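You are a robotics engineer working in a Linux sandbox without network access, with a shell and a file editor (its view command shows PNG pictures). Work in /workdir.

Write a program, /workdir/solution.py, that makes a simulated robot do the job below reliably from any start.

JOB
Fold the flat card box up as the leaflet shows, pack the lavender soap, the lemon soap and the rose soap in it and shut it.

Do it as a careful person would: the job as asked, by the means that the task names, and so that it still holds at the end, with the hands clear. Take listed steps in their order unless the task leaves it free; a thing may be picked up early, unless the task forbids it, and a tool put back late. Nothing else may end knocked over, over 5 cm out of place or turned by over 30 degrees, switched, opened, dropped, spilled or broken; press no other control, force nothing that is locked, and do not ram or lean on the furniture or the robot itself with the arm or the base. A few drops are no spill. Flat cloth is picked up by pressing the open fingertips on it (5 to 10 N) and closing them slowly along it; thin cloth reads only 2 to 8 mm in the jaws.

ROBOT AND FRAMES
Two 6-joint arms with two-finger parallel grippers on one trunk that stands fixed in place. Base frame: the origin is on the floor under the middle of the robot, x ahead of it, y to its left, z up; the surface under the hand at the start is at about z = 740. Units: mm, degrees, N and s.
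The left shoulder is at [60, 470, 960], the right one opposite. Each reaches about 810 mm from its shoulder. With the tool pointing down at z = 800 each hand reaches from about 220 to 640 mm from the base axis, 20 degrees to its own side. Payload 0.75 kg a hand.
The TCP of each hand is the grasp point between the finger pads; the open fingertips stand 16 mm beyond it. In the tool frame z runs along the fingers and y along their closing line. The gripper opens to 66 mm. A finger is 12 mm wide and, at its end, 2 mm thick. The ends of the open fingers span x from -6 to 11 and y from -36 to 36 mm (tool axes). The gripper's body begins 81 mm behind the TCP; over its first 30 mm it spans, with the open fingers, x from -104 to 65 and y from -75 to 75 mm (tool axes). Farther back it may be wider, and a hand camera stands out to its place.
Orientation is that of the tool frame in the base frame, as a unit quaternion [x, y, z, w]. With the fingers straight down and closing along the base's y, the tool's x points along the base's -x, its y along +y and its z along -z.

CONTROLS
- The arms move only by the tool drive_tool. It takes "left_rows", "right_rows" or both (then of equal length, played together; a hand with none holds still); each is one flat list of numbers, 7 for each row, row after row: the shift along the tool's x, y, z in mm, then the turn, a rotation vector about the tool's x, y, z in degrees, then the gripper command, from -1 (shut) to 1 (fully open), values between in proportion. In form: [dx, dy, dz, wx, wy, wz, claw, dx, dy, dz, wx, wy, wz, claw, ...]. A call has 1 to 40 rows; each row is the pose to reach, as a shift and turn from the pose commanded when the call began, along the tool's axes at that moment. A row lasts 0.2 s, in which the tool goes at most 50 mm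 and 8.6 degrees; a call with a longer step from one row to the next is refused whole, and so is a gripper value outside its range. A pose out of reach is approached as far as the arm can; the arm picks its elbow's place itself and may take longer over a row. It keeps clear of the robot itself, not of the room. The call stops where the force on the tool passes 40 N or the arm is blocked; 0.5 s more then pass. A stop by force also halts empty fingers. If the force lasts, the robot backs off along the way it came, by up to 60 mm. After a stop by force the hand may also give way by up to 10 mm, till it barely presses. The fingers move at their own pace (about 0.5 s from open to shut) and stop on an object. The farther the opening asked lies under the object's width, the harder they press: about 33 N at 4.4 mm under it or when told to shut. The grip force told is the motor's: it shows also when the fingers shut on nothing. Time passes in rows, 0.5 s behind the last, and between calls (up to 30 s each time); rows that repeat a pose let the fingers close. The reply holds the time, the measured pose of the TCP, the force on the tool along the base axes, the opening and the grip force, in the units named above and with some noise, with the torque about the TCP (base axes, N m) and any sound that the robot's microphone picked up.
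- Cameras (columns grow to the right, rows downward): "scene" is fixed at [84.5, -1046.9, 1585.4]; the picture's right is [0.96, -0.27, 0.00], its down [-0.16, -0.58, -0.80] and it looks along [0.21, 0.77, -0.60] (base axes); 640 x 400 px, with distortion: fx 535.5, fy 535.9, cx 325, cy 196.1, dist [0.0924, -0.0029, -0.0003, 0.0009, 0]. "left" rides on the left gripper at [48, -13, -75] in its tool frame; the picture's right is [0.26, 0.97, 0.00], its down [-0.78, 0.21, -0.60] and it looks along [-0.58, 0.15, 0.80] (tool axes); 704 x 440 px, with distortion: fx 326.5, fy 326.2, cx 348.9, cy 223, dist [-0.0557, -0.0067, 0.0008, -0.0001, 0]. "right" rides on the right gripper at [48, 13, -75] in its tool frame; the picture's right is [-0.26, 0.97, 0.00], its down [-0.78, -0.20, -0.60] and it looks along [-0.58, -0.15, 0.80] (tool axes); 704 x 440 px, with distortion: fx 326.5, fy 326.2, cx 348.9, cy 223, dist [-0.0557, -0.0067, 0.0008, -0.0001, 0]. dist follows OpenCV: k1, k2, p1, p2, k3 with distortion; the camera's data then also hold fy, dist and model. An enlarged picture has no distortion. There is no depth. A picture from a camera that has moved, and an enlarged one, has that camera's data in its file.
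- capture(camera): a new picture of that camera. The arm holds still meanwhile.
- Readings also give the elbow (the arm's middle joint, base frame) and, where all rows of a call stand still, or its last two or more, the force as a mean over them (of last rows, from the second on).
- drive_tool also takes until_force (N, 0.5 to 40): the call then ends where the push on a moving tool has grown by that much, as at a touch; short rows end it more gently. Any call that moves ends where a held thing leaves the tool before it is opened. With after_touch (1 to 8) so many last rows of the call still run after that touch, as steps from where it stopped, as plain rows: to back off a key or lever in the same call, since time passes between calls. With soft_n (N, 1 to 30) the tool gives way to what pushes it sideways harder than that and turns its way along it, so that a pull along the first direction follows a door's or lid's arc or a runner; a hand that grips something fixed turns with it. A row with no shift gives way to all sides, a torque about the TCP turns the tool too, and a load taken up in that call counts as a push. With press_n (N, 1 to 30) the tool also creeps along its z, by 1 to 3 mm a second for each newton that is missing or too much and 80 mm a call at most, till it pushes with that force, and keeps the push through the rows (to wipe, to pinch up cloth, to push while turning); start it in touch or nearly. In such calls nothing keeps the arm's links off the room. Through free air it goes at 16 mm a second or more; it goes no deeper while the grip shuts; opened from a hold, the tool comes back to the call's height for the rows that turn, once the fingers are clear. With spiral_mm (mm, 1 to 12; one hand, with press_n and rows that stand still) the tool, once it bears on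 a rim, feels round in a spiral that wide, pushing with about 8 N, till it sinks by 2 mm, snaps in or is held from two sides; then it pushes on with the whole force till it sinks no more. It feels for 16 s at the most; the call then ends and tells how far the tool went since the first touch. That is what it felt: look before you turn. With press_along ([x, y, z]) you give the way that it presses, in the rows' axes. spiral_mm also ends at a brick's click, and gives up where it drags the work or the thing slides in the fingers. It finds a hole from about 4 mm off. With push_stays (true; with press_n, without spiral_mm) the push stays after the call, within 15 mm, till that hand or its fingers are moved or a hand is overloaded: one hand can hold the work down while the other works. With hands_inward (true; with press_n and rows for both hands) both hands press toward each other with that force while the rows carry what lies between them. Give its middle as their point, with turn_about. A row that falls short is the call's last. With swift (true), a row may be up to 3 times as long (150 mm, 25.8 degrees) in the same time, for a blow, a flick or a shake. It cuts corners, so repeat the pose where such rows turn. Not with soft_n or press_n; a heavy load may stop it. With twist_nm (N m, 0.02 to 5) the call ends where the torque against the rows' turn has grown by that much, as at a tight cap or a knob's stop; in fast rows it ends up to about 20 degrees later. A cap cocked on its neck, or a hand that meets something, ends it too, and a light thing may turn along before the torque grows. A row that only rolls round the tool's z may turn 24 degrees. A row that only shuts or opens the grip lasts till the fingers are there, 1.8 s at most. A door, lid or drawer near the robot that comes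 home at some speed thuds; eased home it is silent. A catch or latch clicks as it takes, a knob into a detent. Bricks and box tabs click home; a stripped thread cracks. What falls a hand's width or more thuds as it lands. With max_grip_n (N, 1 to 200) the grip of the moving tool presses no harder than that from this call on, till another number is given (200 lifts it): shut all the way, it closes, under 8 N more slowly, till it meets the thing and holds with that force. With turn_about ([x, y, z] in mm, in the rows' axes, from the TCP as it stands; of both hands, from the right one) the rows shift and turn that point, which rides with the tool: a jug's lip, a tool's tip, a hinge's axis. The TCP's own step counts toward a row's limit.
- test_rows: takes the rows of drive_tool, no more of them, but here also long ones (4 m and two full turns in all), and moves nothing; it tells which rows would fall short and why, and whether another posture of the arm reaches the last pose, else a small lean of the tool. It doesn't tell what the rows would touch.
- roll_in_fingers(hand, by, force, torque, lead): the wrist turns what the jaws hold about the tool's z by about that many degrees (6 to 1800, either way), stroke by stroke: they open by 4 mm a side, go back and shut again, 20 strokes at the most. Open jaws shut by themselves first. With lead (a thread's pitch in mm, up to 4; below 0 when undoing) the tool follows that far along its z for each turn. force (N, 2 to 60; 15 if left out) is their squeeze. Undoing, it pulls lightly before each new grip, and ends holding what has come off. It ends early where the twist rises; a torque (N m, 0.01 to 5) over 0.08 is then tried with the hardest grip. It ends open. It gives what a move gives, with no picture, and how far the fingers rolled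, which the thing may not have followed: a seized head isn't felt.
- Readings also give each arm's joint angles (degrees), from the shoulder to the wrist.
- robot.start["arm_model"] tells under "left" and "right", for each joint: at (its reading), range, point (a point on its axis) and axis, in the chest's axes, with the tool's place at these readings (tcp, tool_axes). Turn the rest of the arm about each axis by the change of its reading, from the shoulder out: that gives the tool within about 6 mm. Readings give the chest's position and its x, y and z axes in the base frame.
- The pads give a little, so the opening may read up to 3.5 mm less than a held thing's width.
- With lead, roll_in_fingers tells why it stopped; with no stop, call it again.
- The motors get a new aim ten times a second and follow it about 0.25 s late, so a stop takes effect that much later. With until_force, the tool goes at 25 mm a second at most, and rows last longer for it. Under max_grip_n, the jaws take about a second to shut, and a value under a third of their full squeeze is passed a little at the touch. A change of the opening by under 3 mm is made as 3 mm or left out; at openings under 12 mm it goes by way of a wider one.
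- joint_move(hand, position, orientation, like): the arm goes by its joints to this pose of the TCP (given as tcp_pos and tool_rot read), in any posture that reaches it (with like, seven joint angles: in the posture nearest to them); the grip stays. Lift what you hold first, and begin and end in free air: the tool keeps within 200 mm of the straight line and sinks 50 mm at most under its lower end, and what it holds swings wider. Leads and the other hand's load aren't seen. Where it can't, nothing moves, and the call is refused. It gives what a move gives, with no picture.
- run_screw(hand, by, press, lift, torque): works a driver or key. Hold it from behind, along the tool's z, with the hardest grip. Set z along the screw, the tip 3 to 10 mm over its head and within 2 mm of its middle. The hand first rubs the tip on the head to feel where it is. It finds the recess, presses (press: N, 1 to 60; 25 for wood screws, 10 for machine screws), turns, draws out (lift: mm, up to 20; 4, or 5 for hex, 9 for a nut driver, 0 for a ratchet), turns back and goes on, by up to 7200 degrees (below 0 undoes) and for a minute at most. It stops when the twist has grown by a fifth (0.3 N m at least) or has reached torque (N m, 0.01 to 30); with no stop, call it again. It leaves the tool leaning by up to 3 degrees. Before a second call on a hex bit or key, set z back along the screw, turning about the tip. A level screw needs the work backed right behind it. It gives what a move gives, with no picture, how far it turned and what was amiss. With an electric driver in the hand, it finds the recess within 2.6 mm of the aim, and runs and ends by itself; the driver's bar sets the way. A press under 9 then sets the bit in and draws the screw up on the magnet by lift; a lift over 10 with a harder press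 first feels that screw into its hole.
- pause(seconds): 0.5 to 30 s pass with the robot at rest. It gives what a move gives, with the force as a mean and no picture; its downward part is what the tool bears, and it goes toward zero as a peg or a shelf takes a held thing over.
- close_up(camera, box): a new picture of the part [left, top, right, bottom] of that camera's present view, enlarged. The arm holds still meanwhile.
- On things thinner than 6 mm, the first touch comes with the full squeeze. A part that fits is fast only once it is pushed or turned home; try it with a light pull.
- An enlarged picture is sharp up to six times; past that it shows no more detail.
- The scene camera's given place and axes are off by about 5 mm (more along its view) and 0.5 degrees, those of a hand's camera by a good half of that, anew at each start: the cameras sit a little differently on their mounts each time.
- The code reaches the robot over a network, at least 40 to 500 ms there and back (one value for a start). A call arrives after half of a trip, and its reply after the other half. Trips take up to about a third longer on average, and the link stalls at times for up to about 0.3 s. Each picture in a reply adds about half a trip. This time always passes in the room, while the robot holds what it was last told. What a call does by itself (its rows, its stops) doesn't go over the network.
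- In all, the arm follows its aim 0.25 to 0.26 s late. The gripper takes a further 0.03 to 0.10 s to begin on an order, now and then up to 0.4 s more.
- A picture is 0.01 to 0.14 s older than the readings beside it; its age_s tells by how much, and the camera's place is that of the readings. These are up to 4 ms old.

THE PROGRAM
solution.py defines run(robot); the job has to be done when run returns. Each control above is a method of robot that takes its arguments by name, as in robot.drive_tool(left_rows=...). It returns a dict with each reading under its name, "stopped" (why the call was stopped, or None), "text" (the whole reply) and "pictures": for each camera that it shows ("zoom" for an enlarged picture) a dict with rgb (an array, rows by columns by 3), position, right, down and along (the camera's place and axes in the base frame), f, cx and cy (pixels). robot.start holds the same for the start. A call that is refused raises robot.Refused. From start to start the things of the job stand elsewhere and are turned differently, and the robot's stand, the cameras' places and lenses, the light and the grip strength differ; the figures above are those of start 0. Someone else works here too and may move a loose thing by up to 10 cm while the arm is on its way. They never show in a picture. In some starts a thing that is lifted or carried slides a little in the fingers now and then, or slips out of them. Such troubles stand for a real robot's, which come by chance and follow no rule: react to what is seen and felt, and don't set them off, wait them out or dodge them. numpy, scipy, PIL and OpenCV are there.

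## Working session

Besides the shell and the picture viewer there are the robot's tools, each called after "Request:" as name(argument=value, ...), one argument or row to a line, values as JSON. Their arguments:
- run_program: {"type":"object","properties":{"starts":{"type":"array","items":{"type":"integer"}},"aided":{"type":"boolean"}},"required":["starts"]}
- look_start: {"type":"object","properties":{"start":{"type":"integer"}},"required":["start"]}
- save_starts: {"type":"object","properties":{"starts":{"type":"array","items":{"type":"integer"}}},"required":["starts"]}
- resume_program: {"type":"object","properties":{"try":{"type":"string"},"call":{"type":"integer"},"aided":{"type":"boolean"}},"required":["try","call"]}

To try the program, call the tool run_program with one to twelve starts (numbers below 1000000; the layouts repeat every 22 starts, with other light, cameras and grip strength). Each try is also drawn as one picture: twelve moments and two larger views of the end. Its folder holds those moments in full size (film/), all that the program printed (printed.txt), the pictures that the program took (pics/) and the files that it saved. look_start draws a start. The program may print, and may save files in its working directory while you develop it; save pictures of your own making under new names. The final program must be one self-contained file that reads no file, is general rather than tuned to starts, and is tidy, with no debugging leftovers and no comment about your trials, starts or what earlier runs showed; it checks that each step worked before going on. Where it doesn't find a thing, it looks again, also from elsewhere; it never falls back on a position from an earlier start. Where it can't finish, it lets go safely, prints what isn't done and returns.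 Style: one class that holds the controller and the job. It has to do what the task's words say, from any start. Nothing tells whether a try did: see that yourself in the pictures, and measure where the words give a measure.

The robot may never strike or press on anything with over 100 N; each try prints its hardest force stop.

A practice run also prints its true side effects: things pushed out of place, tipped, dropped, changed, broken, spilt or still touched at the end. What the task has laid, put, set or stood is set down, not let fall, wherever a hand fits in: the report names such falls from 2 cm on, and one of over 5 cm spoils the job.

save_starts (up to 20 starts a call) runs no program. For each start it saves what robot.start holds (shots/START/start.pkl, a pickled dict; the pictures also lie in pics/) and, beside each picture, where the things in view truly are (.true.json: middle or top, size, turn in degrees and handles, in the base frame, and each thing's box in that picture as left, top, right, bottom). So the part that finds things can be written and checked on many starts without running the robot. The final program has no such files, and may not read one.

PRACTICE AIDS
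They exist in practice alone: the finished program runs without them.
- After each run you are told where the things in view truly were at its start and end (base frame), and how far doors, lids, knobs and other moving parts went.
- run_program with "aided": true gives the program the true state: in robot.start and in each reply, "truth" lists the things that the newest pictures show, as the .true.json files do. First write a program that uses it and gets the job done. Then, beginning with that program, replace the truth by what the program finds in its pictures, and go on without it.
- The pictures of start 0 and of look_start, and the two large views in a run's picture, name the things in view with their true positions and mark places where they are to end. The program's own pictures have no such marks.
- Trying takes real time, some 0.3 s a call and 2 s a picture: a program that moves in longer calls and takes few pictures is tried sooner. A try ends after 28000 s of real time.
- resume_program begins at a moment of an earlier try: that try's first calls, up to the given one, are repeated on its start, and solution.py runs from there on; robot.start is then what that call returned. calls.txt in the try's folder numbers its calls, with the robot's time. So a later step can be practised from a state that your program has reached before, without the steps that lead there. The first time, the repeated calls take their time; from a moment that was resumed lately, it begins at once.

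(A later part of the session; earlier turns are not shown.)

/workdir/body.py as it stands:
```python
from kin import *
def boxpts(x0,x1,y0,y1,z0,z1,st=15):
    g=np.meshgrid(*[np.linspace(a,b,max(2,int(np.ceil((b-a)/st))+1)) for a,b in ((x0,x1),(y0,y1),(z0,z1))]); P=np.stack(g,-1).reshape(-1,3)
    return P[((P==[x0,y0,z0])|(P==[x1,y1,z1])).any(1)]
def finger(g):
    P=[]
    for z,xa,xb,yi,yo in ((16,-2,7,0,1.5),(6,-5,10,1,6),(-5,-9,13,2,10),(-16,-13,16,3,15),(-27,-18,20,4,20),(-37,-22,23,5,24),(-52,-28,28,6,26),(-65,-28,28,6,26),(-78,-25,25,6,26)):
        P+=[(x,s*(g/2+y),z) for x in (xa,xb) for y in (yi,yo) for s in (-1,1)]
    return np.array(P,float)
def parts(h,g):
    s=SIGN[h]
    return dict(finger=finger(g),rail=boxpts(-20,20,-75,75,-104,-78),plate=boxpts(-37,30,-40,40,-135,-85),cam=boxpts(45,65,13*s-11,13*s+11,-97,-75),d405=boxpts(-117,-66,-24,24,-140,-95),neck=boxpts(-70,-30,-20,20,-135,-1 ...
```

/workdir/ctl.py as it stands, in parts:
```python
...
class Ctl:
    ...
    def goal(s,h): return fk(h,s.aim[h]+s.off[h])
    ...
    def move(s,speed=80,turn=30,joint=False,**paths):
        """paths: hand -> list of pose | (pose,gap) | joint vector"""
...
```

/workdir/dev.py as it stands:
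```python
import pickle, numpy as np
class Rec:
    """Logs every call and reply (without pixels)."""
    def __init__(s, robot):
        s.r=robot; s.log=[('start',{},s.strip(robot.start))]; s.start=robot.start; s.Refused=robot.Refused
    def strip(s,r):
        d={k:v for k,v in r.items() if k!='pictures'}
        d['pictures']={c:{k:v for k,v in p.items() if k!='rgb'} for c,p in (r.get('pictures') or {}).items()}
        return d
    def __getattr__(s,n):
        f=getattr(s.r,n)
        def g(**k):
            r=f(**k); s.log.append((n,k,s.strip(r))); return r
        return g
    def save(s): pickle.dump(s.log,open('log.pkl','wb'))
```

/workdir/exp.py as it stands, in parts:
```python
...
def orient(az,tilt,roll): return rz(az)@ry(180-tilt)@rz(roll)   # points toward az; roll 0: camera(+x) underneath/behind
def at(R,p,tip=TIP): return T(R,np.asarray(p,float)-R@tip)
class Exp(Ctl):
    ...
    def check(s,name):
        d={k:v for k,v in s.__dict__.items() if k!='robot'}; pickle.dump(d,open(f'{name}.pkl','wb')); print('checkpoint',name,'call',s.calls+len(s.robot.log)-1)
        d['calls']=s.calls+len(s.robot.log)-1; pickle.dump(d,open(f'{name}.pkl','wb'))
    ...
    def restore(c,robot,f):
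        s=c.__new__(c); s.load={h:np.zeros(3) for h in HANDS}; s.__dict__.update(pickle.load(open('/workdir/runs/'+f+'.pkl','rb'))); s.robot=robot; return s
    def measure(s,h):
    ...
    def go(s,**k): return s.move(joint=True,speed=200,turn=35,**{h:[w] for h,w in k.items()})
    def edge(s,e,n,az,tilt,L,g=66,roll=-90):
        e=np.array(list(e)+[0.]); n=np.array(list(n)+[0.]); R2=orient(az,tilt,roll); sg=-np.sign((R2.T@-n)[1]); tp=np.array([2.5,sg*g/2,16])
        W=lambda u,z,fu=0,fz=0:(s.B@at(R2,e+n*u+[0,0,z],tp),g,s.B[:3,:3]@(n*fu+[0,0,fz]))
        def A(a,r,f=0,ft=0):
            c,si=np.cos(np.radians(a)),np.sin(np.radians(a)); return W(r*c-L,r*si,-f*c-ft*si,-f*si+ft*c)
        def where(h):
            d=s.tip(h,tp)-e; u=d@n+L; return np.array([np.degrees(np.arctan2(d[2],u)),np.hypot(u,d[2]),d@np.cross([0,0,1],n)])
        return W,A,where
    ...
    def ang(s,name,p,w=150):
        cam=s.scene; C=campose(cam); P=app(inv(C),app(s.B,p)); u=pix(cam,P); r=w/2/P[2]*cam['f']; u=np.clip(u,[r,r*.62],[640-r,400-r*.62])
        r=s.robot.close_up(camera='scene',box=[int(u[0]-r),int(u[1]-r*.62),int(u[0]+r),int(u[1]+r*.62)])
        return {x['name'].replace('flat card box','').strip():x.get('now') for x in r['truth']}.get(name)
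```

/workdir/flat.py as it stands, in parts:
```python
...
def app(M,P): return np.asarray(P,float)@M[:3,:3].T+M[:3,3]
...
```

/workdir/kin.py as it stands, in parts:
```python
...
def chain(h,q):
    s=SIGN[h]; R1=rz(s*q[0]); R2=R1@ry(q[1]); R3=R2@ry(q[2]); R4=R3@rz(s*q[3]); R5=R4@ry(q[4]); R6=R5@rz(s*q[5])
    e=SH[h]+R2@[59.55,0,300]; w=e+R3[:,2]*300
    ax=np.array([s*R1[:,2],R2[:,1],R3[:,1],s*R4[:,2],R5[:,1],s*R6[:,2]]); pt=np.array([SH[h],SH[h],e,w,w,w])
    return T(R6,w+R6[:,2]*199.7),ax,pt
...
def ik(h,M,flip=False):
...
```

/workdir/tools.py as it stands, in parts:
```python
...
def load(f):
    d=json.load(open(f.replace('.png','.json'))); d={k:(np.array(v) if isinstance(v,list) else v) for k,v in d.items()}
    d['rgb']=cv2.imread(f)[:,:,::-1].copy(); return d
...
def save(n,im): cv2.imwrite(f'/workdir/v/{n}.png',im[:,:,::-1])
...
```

Request:
resume_program(
  try="019_start4",
  call=42,
  aided=true,
)

```text
start 4: the program ran to its end; ended at 122 s after 16 calls; force stops 0; side effects: soap box is still touched; picture: runs/021_start4/film.png
truly, at the start (base frame, mm): flat card box middle [330.0, 0.0, 741.0], turned -180.0 degrees; lavender soap middle [239.0, 316.0, 761.0], turned -78.0 degrees; flat card box inside top [330.0, -2.0, 743.0], turned -180.0 degrees; lemon soap middle [318.0, 330.0, 761.0], turned -83.0 degrees; rose soap middle [397.0, 343.0, 761.0], turned -77.0 degrees; flat card box right side middle [214.0, 0.0, 741.0], turned to 0.0 degrees (shut 90.0, open 0.0); flat card box front wall middle [330.0, 120.0, 741.0], turned to -0.0 degrees (shut 90.0, open 0.0); flat card box right front ear middle [214.0, 122.0, 741.0], turned to -0.0 degrees (shut 90.0, open 0.0); flat card box back wall middle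 [330.0, -121.0, 741.0], turned to -0.0 degrees (shut 90.0, open 0.0); flat card box wall top middle [330.0, 148.0, 741.0], turned to -0.0 degrees (shut 90.0, open 0.0); flat card box right back ear middle [215.0, -121.0, 741.0], turned to 0.0 degrees (shut 90.0, open 0.0); flat card box left side middle [446.0, 0.0, 741.0], turned to 0.0 degrees (shut 90.0, open 0.0); flat card box inner wall middle [330.0, 175.0, 741.0], turned to 0.0 degrees (shut 90.0, open 0.0); flat card box left front ear middle [446.0, 122.0, 741.0], turned to -0.0 degrees (shut 90.0, open 0.0); flat card box left back ear middle [445.0, -121.0, 741.0], turned to 0.0 degrees (shut 90.0, open 0.0); flat card box lid middle [330.0, -237.0, 741.0], turned to 0.0 degrees (shut 90.0, open 0.0)
truly, at the end (base frame, mm): flat card box middle [412.0, -45.0, 741.0], turned 165.0 degrees; lavender soap middle [239.0, 316.0, 761.0], turned -78.0 degrees; flat card box inside top [411.0, -46.0, 743.0], turned 165.0 degrees; lemon soap middle [318.0, 330.0, 761.0], turned -83.0 degrees; rose soap middle [397.0, 343.0, 761.0], turned -77.0 degrees; flat card box back wall middle [381.0, -162.0, 742.0], turned to 0.3 degrees (shut 90.0, open 0.0); flat card box right side middle [300.0, -15.0, 742.0], turned to 0.3 degrees (shut 90.0, open 0.0); flat card box right front ear middle [331.0, 103.0, 742.0], turned to 0.1 degrees (shut 90.0, open 0.0); flat card box left back ear middle [493.0, -190.0, 742.0], turned to 0.1 degrees (shut 90.0, open 0.0); flat card box left side middle [523.0, -74.0, 742.0], turned to 0.1 degrees (shut 90.0, open 0.0); flat card box lid middle [352.0, -273.0, 742.0], turned to -0.3 degrees (shut 90.0, open 0.0); flat card box front wall middle [442.0, 72.0, 741.0], turned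 to -0.0 degrees (shut 90.0, open 0.0); flat card box right lid wing middle [248.0, -250.0, 742.0], turned to 0.2 degrees (shut 90.0, open 0.0); flat card box wall top middle [449.0, 99.0, 742.0], turned to 0.7 degrees (shut 90.0, open 0.0); flat card box inner wall middle [456.0, 125.0, 742.0], turned to -0.0 degrees (shut 90.0, open 0.0); flat card box left front ear middle [554.0, 44.0, 742.0], turned to 0.1 degrees (shut 90.0, open 0.0)
truly, parts that move: flat card box right side turns from 90 (shut) to 0 (open) degrees: 0 at the start, 0 to 8.7 on the way, 0.3 at the end; flat card box front wall turns from 90 (shut) to 0 (open) degrees: -0 at the start, -0 to -0 on the way, -0 at the end; flat card box right front ear turns from 90 (shut) to 0 (open) degrees: -0 at the start, -0 to 0.1 on the way, 0.1 at the end; flat card box back wall turns from 90 (shut) to 0 (open) degrees: -0 at the start, -0 to 0.3 on the way, 0.3 at the end; flat card box wall top turns from 90 (shut) to 0 (open) degrees: -0 at the start, -0 to 0.7 on the way, 0.7 at the end; flat card box right back ear turns from 90 (shut) to 0 (open) degrees: 0 at the start, 0 to 0.1 on the way, 0.1 at the end; flat card box left side turns from 90 (shut) to 0 (open) degrees: 0 at the start, 0 to 0.1 on the way, 0.1 at the end; flat card box inner wall turns from 90 (shut) to 0 (open) degrees: 0 at the start, 0 to 0 on the way, -0 at the end
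tilt 18 17
[ 0.4 46.4 -0. ]
2 [ 0.8 43.8 -1.8] [-13.7, -0.5, -5.9] 0.4
4 [ 1.5 42.5 -2.8] [-11.8, -2.9, -6.8] 1.2
7 [ 3.9 41.3 -4. ] [-11.6, -2.5, -7.8] 3.3
10 [ 6.2 39.4 -5.6] [-11.6, -1.6, -8.3] 5.0
14 [11.1 37.4 -7.6] [-11.5, -1.7, -8.4] 8.7
0.3
```

```bash
cd /workdir && cat > solution.py <<'EOF'
import sys; sys.path.insert(0,'/workdir')
from exp import *
def run(robot):
    robot=Rec(robot); j=Exp.restore(robot,'019_start4/hold')
    try:
        H=j.goal('right'); j.move(right=[(H,50,[0,0,0]),T(None,[0,0,20])@H])
        R=orient(60,20,90); print((j.B@at(R,[0,0,0]))[:3,0]); P=lambda z,F=(0,0,0):(j.B@at(R,[35,30,z]),0,j.B[:3,:3]@F)
        j.go(right=P(25)); j.move(speed=30,right=[P(3),P(3,(0,0,-22))]); hold=lambda f:P(3,(-f,0,-22)); j.check('hold')
        for tilt,F in ((18,12),):
            W,A,where=j.edge([-139.2,30],[-1,0],0,tilt,47.7,roll=90); print('tilt',tilt,F)
            j.go(left=W(10,60)); j.move(left=[W(10,10)]); j.move(speed=20,left=[W(6,0,0,-2),W(0,0,0,-2)]); j.move(left=[W(0,0,-F,-3)],right=[hold(F*.6)]); print(where('left'))
            for a in (4,8,13,18,24,30,38,46,55):
                j.move(speed=15,left=[A(a,47.7,F,min(a*.2,3))]); w=where('left'); t=j.ang('right side',[-135,30,0]); print(a,w,j.last['left_contact_force'],t)
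                if a>10 and t<2: break
            j.move(speed=60,left=[A(a,47.7),A(a,65),W(10,70)],right=[hold(0)]); print(j.ang('right side',[-135,50,0]))
    finally: robot.save()
EOF
```

```text
(no output)
```

Request:
resume_program(
  try="019_start4",
  call=42,
  aided=true,
)

```text
start 4: the program crashed; ended at 127 s after 12 calls; force stops 0; side effects: soap box is still touched; soap box right side is still touched; picture: runs/022_start4/film.png
truly, at the start (base frame, mm): flat card box middle [330.0, 0.0, 741.0], turned -180.0 degrees; lavender soap middle [239.0, 316.0, 761.0], turned -78.0 degrees; flat card box inside top [330.0, -2.0, 743.0], turned -180.0 degrees; lemon soap middle [318.0, 330.0, 761.0], turned -83.0 degrees; rose soap middle [397.0, 343.0, 761.0], turned -77.0 degrees; flat card box right side middle [214.0, 0.0, 741.0], turned to 0.0 degrees (shut 90.0, open 0.0); flat card box front wall middle [330.0, 120.0, 741.0], turned to -0.0 degrees (shut 90.0, open 0.0); flat card box right front ear middle [214.0, 122.0, 741.0], turned to -0.0 degrees (shut 90.0, open 0.0); flat card box back wall middle [330.0, -121.0, 741.0], turned to -0.0 degrees (shut 90.0, open 0.0); flat card box wall top middle [330.0, 148.0, 741.0], turned to -0.0 degrees (shut 90.0, open 0.0); flat card box right back ear middle [215.0, -121.0, 741.0], turned to 0.0 degrees (shut 90.0, open 0.0); flat card box left side middle [446.0, 0.0, 741.0], turned to 0.0 degrees (shut 90.0, open 0.0); flat card box inner wall middle [330.0, 175.0, 741.0], turned to 0.0 degrees (shut 90.0, open 0.0); flat card box left front ear middle [446.0, 122.0, 741.0], turned to -0.0 degrees (shut 90.0, open 0.0); flat card box left back ear middle [445.0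, -121.0, 741.0], turned to 0.0 degrees (shut 90.0, open 0.0); flat card box lid middle [330.0, -237.0, 741.0], turned to 0.0 degrees (shut 90.0, open 0.0)
truly, at the end (base frame, mm): flat card box middle [404.0, -42.0, 741.0], turned 169.0 degrees; lavender soap middle [239.0, 316.0, 761.0], turned -78.0 degrees; flat card box inside top [404.0, -44.0, 743.0], turned 169.0 degrees; lemon soap middle [318.0, 330.0, 761.0], turned -83.0 degrees; rose soap middle [397.0, 343.0, 761.0], turned -77.0 degrees; flat card box right side middle [291.0, -21.0, 743.0], turned to 3.6 degrees (shut 90.0, open 0.0); flat card box left side middle [518.0, -63.0, 742.0], turned to 0.1 degrees (shut 90.0, open 0.0); flat card box right front ear middle [313.0, 99.0, 743.0], turned to 0.1 degrees (shut 90.0, open 0.0); flat card box front wall middle [427.0, 76.0, 742.0], turned to 0.0 degrees (shut 90.0, open 0.0); flat card box left front ear middle [540.0, 57.0, 742.0], turned to 0.1 degrees (shut 90.0, open 0.0); flat card box wall top middle [432.0, 103.0, 742.0], turned to 0.7 degrees (shut 90.0, open 0.0); flat card box back wall middle [382.0, -161.0, 741.0], turned to 0.0 degrees (shut 90.0, open 0.0); flat card box inner wall middle [436.0, 130.0, 742.0], turned to -0.0 degrees (shut 90.0, open 0.0); flat card box lid middle [361.0, -275.0, 742.0], turned to -0.0 degrees (shut 90.0, open 0.0); flat card box right lid wing middle [257.0, -258.0, 742.0], turned to 0.2 degrees (shut 90.0, open 0.0); card box leaflet middle [731.0, -123.0, 873.0], turned -102.0 degrees
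truly, parts that move: flat card box right side turns from 90 (shut) to 0 (open) degrees: 0 at the start, 0 to 3.6 on the way, 3.6 at the end; flat card box front wall turns from 90 (shut) to 0 (open) degrees: -0 at the start, -0 to -0 on the way, 0 at the end; flat card box right front ear turns from 90 (shut) to 0 (open) degrees: -0 at the start, -0 to 0.1 on the way, 0.1 at the end; flat card box back wall turns from 90 (shut) to 0 (open) degrees: -0 at the start, -0 to 0.1 on the way, 0 at the end; flat card box wall top turns from 90 (shut) to 0 (open) degrees: -0 at the start, -0 to 0.7 on the way, 0.7 at the end; flat card box right back ear turns from 90 (shut) to 0 (open) degrees: 0 at the start, 0 to 0.1 on the way, 0.1 at the end; flat card box left side turns from 90 (shut) to 0 (open) degrees: 0 at the start, 0 to 0.1 on the way, 0.1 at the end; flat card box inner wall turns from 90 (shut) to 0 (open) degrees: 0 at the start, 0 to 0 on the way, -0 at the end
[-0.8  0.7 -0. ]
checkpoint hold call 45
tilt 18 12
[ 0.3 47.2  0.4]
4 [ 0.7 47.1  0.4] [-10.2, -4.3, -6.3] 0.4
8 [ 3.4 47.3  0.7] [-11.9, -4.0, -8.2] 3.2
  ! 126.5 None {'left hand out of reach, approached as far as the arm can': 'row 2 (row 2: the arm would meet the other arm; short by 4.0 mm and 0.0 degrees)'}
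Traceback (most recent call last):
  File "solution.py", line 13, in run
    j.move(speed=15,left=[A(a,47.7,F,min(a*.2,3))]); w=where('left'); t=j.ang('right side',[-135,30,0]); print(a,w,j.last['left_contact_force'],t)
    ~~~~~~^^^^^^^^^^^^^^^^^^^^^^^^^^^^^^^^^^^^^^^^^
  File "/workdir/ctl.py", line 52, in move
    return s.play(Q)
           ~~~~~~^^^
  File "/workdir/ctl.py", line 69, in play
    if r['stopped'] or any('out of reach' in k for k in odd): raise RuntimeError('stopped')
                                                              ^^^^^^^^^^^^^^^^^^^^^^^^^^^^^
RuntimeError: stopped
```

```bash
cd /workdir && python3 -c "
import pickle,re
from body import *
from flat import app
from scipy.spatial import cKDTree
o=pickle.load(open('runs/016_start4/probe.pkl','rb'))
def arm(h,M):
    q=ik(h,M); _,ax,pt=chain(h,q); return np.linspace(pt[2],pt[3],20)
for x in o:
    if x[0]!='hand': continue
    m=re.search(r'short: row 3 \(row 3: the arm would meet the (\w+).*?short by ([\d.]+) mm and 0',x[4])
    if not m and 'every' not in x[4]: continue
    A,Z,g=x[1:4]; M=Z.copy(); M[1,3]+=float(m[2]) if m else 0; L=parts('left',66); R=parts('right',66)
    for D in (L,R): D['ax']=np.linspace([0,0,-200],[0,0,-90],12); D['core']=np.vstack([D['rail'],D['plate'],D['wrist']]); D['cams']=np.vstack([D['cam'],D['d405'],D['neck']])
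    d=lambda a,b:round(cKDTree(app(x[5],R[b])).query(app(M,L[a]))[0].min())
    print('stop' if m else 'FREE','ax',d('ax','ax'),'wrist',d('wrist','wrist'),'core',d('core','core'),'rail',d('rail','rail'),'fing',d('finger','finger'),d('finger','core'),d('core','finger'),'cams',d('cams','core'),d('core','cams'),d('cams','cams'),'w-cams',d('wrist','cams'),d('cams','wrist'),'w-core',d('wrist','core'),d('core','wrist'))
" | head -32
```

```text
stop ax 94 wrist 40 core 4 rail 5 fing 2 3 5 cams 3 5 2 w-cams 14 19 w-core 21 24
stop ax 138 wrist 92 core 54 rail 68 fing 51 56 60 cams 32 4 29 w-cams 4 78 w-core 73 84
stop ax 88 wrist 59 core 4 rail 4 fing 4 2 6 cams 8 2 2 w-cams 8 19 w-core 42 35
stop ax 123 wrist 101 core 44 rail 67 fing 37 55 48 cams 2 5 1 w-cams 10 7 w-core 82 83
stop ax 131 wrist 87 core 50 rail 66 fing 50 53 54 cams 20 3 24 w-cams 3 67 w-core 67 80
stop ax 111 wrist 79 core 5 rail 22 fing 16 5 28 cams 34 2 4 w-cams 5 52 w-core 67 35
stop ax 110 wrist 84 core 16 rail 32 fing 23 4 42 cams 25 2 12 w-cams 4 40 w-core 72 42
stop ax 145 wrist 102 core 65 rail 92 fing 72 79 69 cams 2 3 1 w-cams 5 23 w-core 81 91
FREE ax 134 wrist 118 core 43 rail 50 fing 6 24 47 cams 36 13 10 w-cams 21 77 w-core 97 73
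stop ax 129 wrist 85 core 37 rail 57 fing 44 41 48 cams 9 3 16 w-cams 3 27 w-core 71 69
stop ax 127 wrist 88 core 34 rail 45 fing 29 41 31 cams 39 1 28 w-cams 2 80 w-core 67 75
stop ax 119 wrist 76 core 18 rail 30 fing 25 22 27 cams 6 3 28 w-cams 6 56 w-core 57 55
stop ax 109 wrist 74 core 26 rail 51 fing 30 26 36 cams 3 3 10 w-cams 9 3 w-core 61 53
stop ax 112 wrist 64 core 8 rail 15 fing 8 30 7 cams 1 10 3 w-cams 34 3 w-core 24 52
stop ax 91 wrist 50 core 3 rail 4 fing 7 6 10 cams 21 3 3 w-cams 11 57 w-core 36 6
stop ax 78 wrist 39 core 2 rail 7 fing 12 4 6 cams 8 3 36 w-cams 13 34 w-core 24 13
stop ax 69 wrist 14 core 2 rail 2 fing 18 8 3 cams 3 6 3 w-cams 12 33 w-core 4 11
stop ax 107 wrist 86 core 23 rail 35 fing 10 21 30 cams 3 2 3 w-cams 3 3 w-core 69 62
FREE ax 114 wrist 93 core 16 rail 31 fing 13 18 28 cams 18 4 2 w-cams 5 33 w-core 76 62
stop ax 143 wrist 105 core 64 rail 90 fing 68 78 66 cams 3 2 1 w-cams 11 13 w-core 85 93
stop ax 92 wrist 60 core 13 rail 34 fing 8 4 21 cams 1 2 17 w-cams 8 27 w-core 45 45
stop ax 114 wrist 86 core 33 rail 40 fing 12 26 38 cams 10 2 2 w-cams 5 46 w-core 72 69
stop ax 136 wrist 83 core 50 rail 74 fing 63 77 50 cams 2 3 2 w-cams 6 15 w-core 64 77
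stop ax 68 wrist 13 core 2 rail 3 fing 15 5 7 cams 7 4 4 w-cams 9 33 w-core 10 3
stop ax 101 wrist 72 core 5 rail 17 fing 10 5 38 cams 43 1 8 w-cams 1 69 w-core 60 15
stop ax 111 wrist 96 core 33 rail 49 fing 15 32 44 cams 7 3 4 w-cams 6 7 w-core 79 69
stop ax 104 wrist 64 core 4 rail 11 fing 6 4 33 cams 46 2 6 w-cams 2 63 w-core 53 13
stop ax 134 wrist 97 core 47 rail 63 fing 42 52 49 cams 3 5 2 w-cams 10 10 w-core 79 82
stop ax 110 wrist 94 core 40 rail 59 fing 17 36 38 cams 4 4 1 w-cams 8 46 w-core 73 80
stop ax 95 wrist 39 core 3 rail 3 fing 6 4 6 cams 28 2 2 w-cams 11 44 w-core 26 17
stop ax 110 wrist 85 core 5 rail 16 fing 2 10 15 cams 55 3 27 w-cams 3 93 w-core 69 41
stop ax 132 wrist 100 core 58 rail 78 fing 55 65 60 cams 24 5 10 w-cams 5 64 w-core 80 94
```

```bash
cd /workdir && sed -i 's/R=orient(60,20,90)/R=orient(60,20,-90)/' solution.py
```

```text
(no output)
```

Request:
resume_program(
  try="019_start4",
  call=42,
  aided=true,
)

```text
start 4: the program crashed; ended at 118 s after 5 calls; force stops 1, the hardest at 41 N; side effects: soap box is still touched; picture: runs/023_start4/film.png
truly, at the start (base frame, mm): flat card box middle [330.0, 0.0, 741.0], turned -180.0 degrees; lavender soap middle [239.0, 316.0, 761.0], turned -78.0 degrees; flat card box inside top [330.0, -2.0, 743.0], turned -180.0 degrees; lemon soap middle [318.0, 330.0, 761.0], turned -83.0 degrees; rose soap middle [397.0, 343.0, 761.0], turned -77.0 degrees; flat card box right side middle [214.0, 0.0, 741.0], turned to 0.0 degrees (shut 90.0, open 0.0); flat card box front wall middle [330.0, 120.0, 741.0], turned to -0.0 degrees (shut 90.0, open 0.0); flat card box right front ear middle [214.0, 122.0, 741.0], turned to -0.0 degrees (shut 90.0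, open 0.0); flat card box back wall middle [330.0, -121.0, 741.0], turned to -0.0 degrees (shut 90.0, open 0.0); flat card box wall top middle [330.0, 148.0, 741.0], turned to -0.0 degrees (shut 90.0, open 0.0); flat card box right back ear middle [215.0, -121.0, 741.0], turned to 0.0 degrees (shut 90.0, open 0.0); flat card box left side middle [446.0, 0.0, 741.0], turned to 0.0 degrees (shut 90.0, open 0.0); flat card box inner wall middle [330.0, 175.0, 741.0], turned to 0.0 degrees (shut 90.0, open 0.0); flat card box left front ear middle [446.0, 122.0, 741.0], turned to -0.0 degrees (shut 90.0, open 0.0); flat card box left back ear middle [445.0, -121.0, 741.0], turned to 0.0 degrees (shut 90.0, open 0.0); flat card box lid middle [330.0, -237.0, 741.0], turned to 0.0 degrees (shut 90.0, open 0.0)
truly, at the end (base frame, mm): flat card box middle [405.0, -42.0, 741.0], turned 169.0 degrees; lavender soap middle [239.0, 316.0, 761.0], turned -78.0 degrees; flat card box inside top [404.0, -44.0, 743.0], turned 169.0 degrees; lemon soap middle [318.0, 330.0, 761.0], turned -83.0 degrees; rose soap middle [397.0, 343.0, 761.0], turned -77.0 degrees; flat card box left side middle [518.0, -63.0, 742.0], turned to 0.1 degrees (shut 90.0, open 0.0); flat card box front wall middle [427.0, 76.0, 742.0], turned to 0.0 degrees (shut 90.0, open 0.0); flat card box right front ear middle [313.0, 99.0, 742.0], turned to 0.1 degrees (shut 90.0, open 0.0); flat card box right side middle [291.0, -21.0, 742.0], turned to 0.2 degrees (shut 90.0, open 0.0); flat card box wall top middle [432.0, 103.0, 742.0], turned to 0.7 degrees (shut 90.0, open 0.0); flat card box left front ear middle [540.0, 57.0, 742.0], turned to 0.1 degrees (shut 90.0, open 0.0); flat card box back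 wall middle [382.0, -161.0, 742.0], turned to 0.1 degrees (shut 90.0, open 0.0); flat card box inner wall middle [436.0, 130.0, 742.0], turned to -0.0 degrees (shut 90.0, open 0.0); flat card box right back ear middle [269.0, -139.0, 742.0], turned to 0.1 degrees (shut 90.0, open 0.0); flat card box lid middle [361.0, -275.0, 742.0], turned to -0.1 degrees (shut 90.0, open 0.0); flat card box right lid wing middle [257.0, -258.0, 742.0], turned to 0.2 degrees (shut 90.0, open 0.0)
truly, parts that move: flat card box right side turns from 90 (shut) to 0 (open) degrees: 0 at the start, 0 to 0.2 on the way, 0.2 at the end; flat card box front wall turns from 90 (shut) to 0 (open) degrees: -0 at the start, -0 to -0 on the way, 0 at the end; flat card box right front ear turns from 90 (shut) to 0 (open) degrees: -0 at the start, -0 to 0.1 on the way, 0.1 at the end; flat card box back wall turns from 90 (shut) to 0 (open) degrees: -0 at the start, -0 to 0.1 on the way, 0.1 at the end; flat card box wall top turns from 90 (shut) to 0 (open) degrees: -0 at the start, -0 to 0.7 on the way, 0.7 at the end; flat card box right back ear turns from 90 (shut) to 0 (open) degrees: 0 at the start, 0 to 0.1 on the way, 0.1 at the end; flat card box left side turns from 90 (shut) to 0 (open) degrees: 0 at the start, 0 to 0.1 on the way, 0.1 at the end; flat card box inner wall turns from 90 (shut) to 0 (open) degrees: 0 at the start, 0 to 0 on the way, -0 at the end
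[ 0.8 -0.7 -0. ]
checkpoint hold call 45
tilt 18 12
  ! 117.9 stopped in row 4 (left hand): the force on the tool passed its limit at 41 N (the readings are from after the stop) (hand on the other arm); the commanded pose is now the measured one {}
Traceback (most recent call last):
  File "solution.py", line 11, in run
    j.go(left=W(10,60)); j.move(left=[W(10,10)]); j.move(speed=20,left=[W(6,0,0,-2),W(0,0,0,-2)]); j.move(left=[W(0,0,-F,-3)],right=[hold(F*.6)]); print(where('left'))
                         ~~~~~~^^^^^^^^^^^^^^^^^
  File "/workdir/ctl.py", line 52, in move
    return s.play(Q)
           ~~~~~~^^^
  File "/workdir/ctl.py", line 69, in play
    if r['stopped'] or any('out of reach' in k for k in odd): raise RuntimeError('stopped')
                                                              ^^^^^^^^^^^^^^^^^^^^^^^^^^^^^
RuntimeError: stopped
```

```bash
cd /workdir
cat > solution.py <<'EOF'
import sys; sys.path.insert(0,'/workdir')
from exp import *
def run(robot):
    robot=Rec(robot); j=Exp.restore(robot,'019_start4/hold'); N='right front ear'; P=[-115,110,20]
    try:
        W,A,where=j.edge([-110,153.2],[0,1],-90,20,60,g=30)
        j.go(left=W(10,60)); j.move(left=[W(10,10)]); j.move(speed=20,left=[W(6,0,0,-2),W(0,0,0,-2),W(0,0,-4,-2)]); print(where('left'))
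        for a in (10,20,30,40,55):
            j.move(speed=20,left=[A(a,60,4,1)]); print(where('left'),j.last['left_contact_force'],j.ang(N,P))
        j.move(speed=60,left=[A(55,60),A(55,75),A(5,75)]); print('rest',j.ang(N,P)); robot.pause(seconds=15); print('later',j.ang(N,P))
        j.move(speed=40,left=[A(5,52),A(30,50)])
        for top,wait in ((70,0),(90,0),(120,0),(120,20),(150,0)):
            j.move(speed=40,left=[A(a,45,0,1) for a in np.linspace(top-50,top,5)]); print('at',where('left'),j.last['left_contact_force'],j.ang(N,P))
            if wait: robot.pause(seconds=wait); print('held',j.ang(N,P))
            j.move(speed=40,left=[A(a,45) for a in np.linspace(top,top-55,5)]); print('  rest',j.ang(N,P))
        robot.pause(seconds=30); print('later',j.ang(N,P))
    finally: robot.save()
EOF
```

```text
(no output)
```

Request:
resume_program(
  try="019_start4",
  call=42,
  aided=true,
)

```text
start 4: the program ran to its end; ended at 218 s after 42 calls; force stops 0; side effects: soap box is still touched; soap box right front ear is still touched; picture: runs/024_start4/film.png
truly, at the start (base frame, mm): flat card box middle [330.0, 0.0, 741.0], turned -180.0 degrees; lavender soap middle [239.0, 316.0, 761.0], turned -78.0 degrees; flat card box inside top [330.0, -2.0, 743.0], turned -180.0 degrees; lemon soap middle [318.0, 330.0, 761.0], turned -83.0 degrees; rose soap middle [397.0, 343.0, 761.0], turned -77.0 degrees; flat card box right side middle [214.0, 0.0, 741.0], turned to 0.0 degrees (shut 90.0, open 0.0); flat card box front wall middle [330.0, 120.0, 741.0], turned to -0.0 degrees (shut 90.0, open 0.0); flat card box right front ear middle [214.0, 122.0, 741.0], turned to -0.0 degrees (shut 90.0, open 0.0); flat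 card box back wall middle [330.0, -121.0, 741.0], turned to -0.0 degrees (shut 90.0, open 0.0); flat card box wall top middle [330.0, 148.0, 741.0], turned to -0.0 degrees (shut 90.0, open 0.0); flat card box right back ear middle [215.0, -121.0, 741.0], turned to 0.0 degrees (shut 90.0, open 0.0); flat card box left side middle [446.0, 0.0, 741.0], turned to 0.0 degrees (shut 90.0, open 0.0); flat card box inner wall middle [330.0, 175.0, 741.0], turned to 0.0 degrees (shut 90.0, open 0.0); flat card box left front ear middle [446.0, 122.0, 741.0], turned to -0.0 degrees (shut 90.0, open 0.0); flat card box left back ear middle [445.0, -121.0, 741.0], turned to 0.0 degrees (shut 90.0, open 0.0); flat card box lid middle [330.0, -237.0, 741.0], turned to 0.0 degrees (shut 90.0, open 0.0)
truly, at the end (base frame, mm): flat card box middle [404.0, -43.0, 741.0], turned 170.0 degrees; lavender soap middle [239.0, 316.0, 761.0], turned -78.0 degrees; flat card box inside top [404.0, -45.0, 743.0], turned 170.0 degrees; lemon soap middle [318.0, 330.0, 761.0], turned -83.0 degrees; rose soap middle [397.0, 343.0, 761.0], turned -77.0 degrees; flat card box right front ear middle [307.0, 68.0, 771.0], turned to 94.3 degrees (shut 90.0, open 0.0); flat card box back wall middle [382.0, -162.0, 741.0], turned to 0.1 degrees (shut 90.0, open 0.0); flat card box right side middle [290.0, -22.0, 742.0], turned to 0.1 degrees (shut 90.0, open 0.0); flat card box right back ear middle [269.0, -140.0, 742.0], turned to 0.1 degrees (shut 90.0, open 0.0); flat card box left back ear middle [496.0, -182.0, 742.0], turned to 0.1 degrees (shut 90.0, open 0.0); flat card box front wall middle [426.0, 76.0, 741.0], turned to -0.0 degrees (shut 90.0, open 0.0); flat card box left side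 middle [518.0, -64.0, 742.0], turned to 0.1 degrees (shut 90.0, open 0.0); flat card box wall top middle [431.0, 103.0, 742.0], turned to 0.6 degrees (shut 90.0, open 0.0); flat card box inner wall middle [436.0, 129.0, 742.0], turned to -0.0 degrees (shut 90.0, open 0.0); flat card box lid middle [361.0, -275.0, 742.0], turned to -0.1 degrees (shut 90.0, open 0.0); flat card box right lid wing middle [257.0, -259.0, 742.0], turned to 0.2 degrees (shut 90.0, open 0.0)
truly, parts that move: flat card box right side turns from 90 (shut) to 0 (open) degrees: 0 at the start, 0 to 0.4 on the way, 0.1 at the end; flat card box front wall turns from 90 (shut) to 0 (open) degrees: -0 at the start, -0 to -0 on the way, -0 at the end; flat card box right front ear turns from 90 (shut) to 0 (open) degrees: -0 at the start, -0 to 152.6 on the way, 94.3 at the end; flat card box back wall turns from 90 (shut) to 0 (open) degrees: -0 at the start, -0 to 0.1 on the way, 0.1 at the end; flat card box wall top turns from 90 (shut) to 0 (open) degrees: -0 at the start, -0 to 0.7 on the way, 0.6 at the end; flat card box right back ear turns from 90 (shut) to 0 (open) degrees: 0 at the start, 0 to 0.1 on the way, 0.1 at the end; flat card box left side turns from 90 (shut) to 0 (open) degrees: 0 at the start, 0 to 0.1 on the way, 0.1 at the end; flat card box inner wall turns from 90 (shut) to 0 (open) degrees: 0 at the start, 0 to 0 on the way, -0 at the end
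[ 0.3 59.7 -1.8]
[11.5 59.5 -2.3] [4.2, 2.2, -6.0] 10.9
[22.5 60.1 -2.5] [1.1, 5.3, -4.5] 22.1
[31.9 60.3 -2.4] [1.1, 4.2, -5.4] 31.8
[41.7 60.3 -2. ] [0.3, 4.3, -5.0] 41.2
[55.2 60.8 -1.4] [0.8, 2.0, -4.7] 54.7
rest 17.4
later 14.5
at [69.8 45.5 -1.1] [-5.3, 8.3, 1.6] 71.3
  rest 34.7
at [89.1 44.9 -1.2] [-4.0, 8.9, 2.1] 90.8
  rest 45.0
at [119.2  44.2  -0.7] [-5.1, 10.1, 2.4] 121.8
  rest 67.9
at [119.3  45.    0.3] [-4.2, 9.2, 2.8] 122.3
held 124.9
  rest 73.8
at [149.5  44.4  -1. ] [-5.1, 8.7, 3.1] 152.6
  rest 96.7
later 94.3
```

```bash
cd /workdir
python3 - <<'EOF'
import pickle,numpy as np
for s in (0,1,6,13,25,38):
    d=pickle.load(open(f'/workdir/shots/{s}/start.pkl','rb')); print(s,d['chest position'],d['left_tcp_pos'],d['right_tcp_pos'],d['pictures']['scene']['position'],d['pictures']['scene']['rgb'].shape,d['pictures']['left']['rgb'].shape,d['pictures']['left']['f'])
print(d.keys()); print(d['pictures']['left'].keys()); print(d['arm_model']['left'])
EOF
```

```text
0 [0.1, 0.0, 960.1] [414.5, 344.4, 1055.5] [285.9, -32.7, 1040.7] [   84.5 -1046.9  1585.4] (400, 640, 3) (440, 704, 3) 326.5
1 [0.0, -0.0, 959.9] [327.8, 132.6, 1017.0] [412.5, -237.5, 978.3] [ 549.9  539.4 1465.3] (400, 640, 3) (440, 704, 3) 326.5
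6 [0.1, -0.2, 960.0] [346.7, 63.7, 994.0] [379.3, -247.1, 1001.0] [ 917.9  659.6 1640.4] (400, 640, 3) (440, 704, 3) 326.5
13 [-0.1, -0.1, 959.9] [318.8, 721.2, 960.4] [370.7, -192.6, 1025.0] [1211.2 1157.6 2141.7] (400, 640, 3) (440, 704, 3) 326.5
25 [0.1, 0.0, 959.9] [314.9, 406.3, 1029.0] [287.1, 0.8, 1059.0] [ 139.5  786.2 1424.6] (400, 640, 3) (440, 704, 3) 326.5
38 [0.1, 0.0, 960.0] [260.8, 127.2, 1069.7] [272.4, -95.0, 1069.8] [ 737.7 1024.7 2097.4] (400, 640, 3) (440, 704, 3) 326.5
dict_keys(['stopped', 'text', 'time_s', 'left_tcp_pos', 'left_tool_rot', 'left_contact_force', 'left_ft_torque', 'left_opening', 'left_grip_force', 'left_joint angles', 'left_elbow', 'right_tcp_pos', 'right_tool_rot', 'right_contact_force', 'right_ft_torque', 'right_opening', 'right_grip_force', 'right_joint angles', 'right_elbow', 'chest position', 'chest axes', 'pictures', 'arm_model'])
dict_keys(['position', 'right', 'down', 'along', 'f', 'cx', 'cy', 'fy', 'dist', 'model', 'age_s', 'rgb'])
{'at': [59.66, 8.35, 0.0, 77.56, 0.02, 95.41, 59.43], 'range': [[-175.0, 175.0], [-104.0, 70.0], [0.0, 0.0], [2.0, 178.0], [-175.0, 175.0], [-105.0, 126.0], [-175.0, 175.0]], 'point': [[60.0, 470.0, -48.0], [60.0, 470.0, 0.0], [60.0, 470.0, 0.0], [111.8, 381.5, 288.2], [212.5, 209.4, 302.4], [262.9, 123.3, 309.5], [261.7, 125.4, 204.8]], 'axis': [[0.0, 0.0, -1.0], [0.863, 0.5051, 0.0], [0.0, 0.0, 0.0], [0.863, 0.5051, 0.0], [-0.5039, 0.8608, -0.0712], [0.863, 0.5051, -0.0003], [0.012, -0.0198, 0.9997]], 'slides': [False, False, False, False, False, False, False], 'tcp': [260.6, 127.2, 109.8], 'tool_axes': [[-0.9999, 0.0032, 0.0113], [0.0034, 0.9998, 0.0198], [-0.0112, 0.0198, -0.9997]]}
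```

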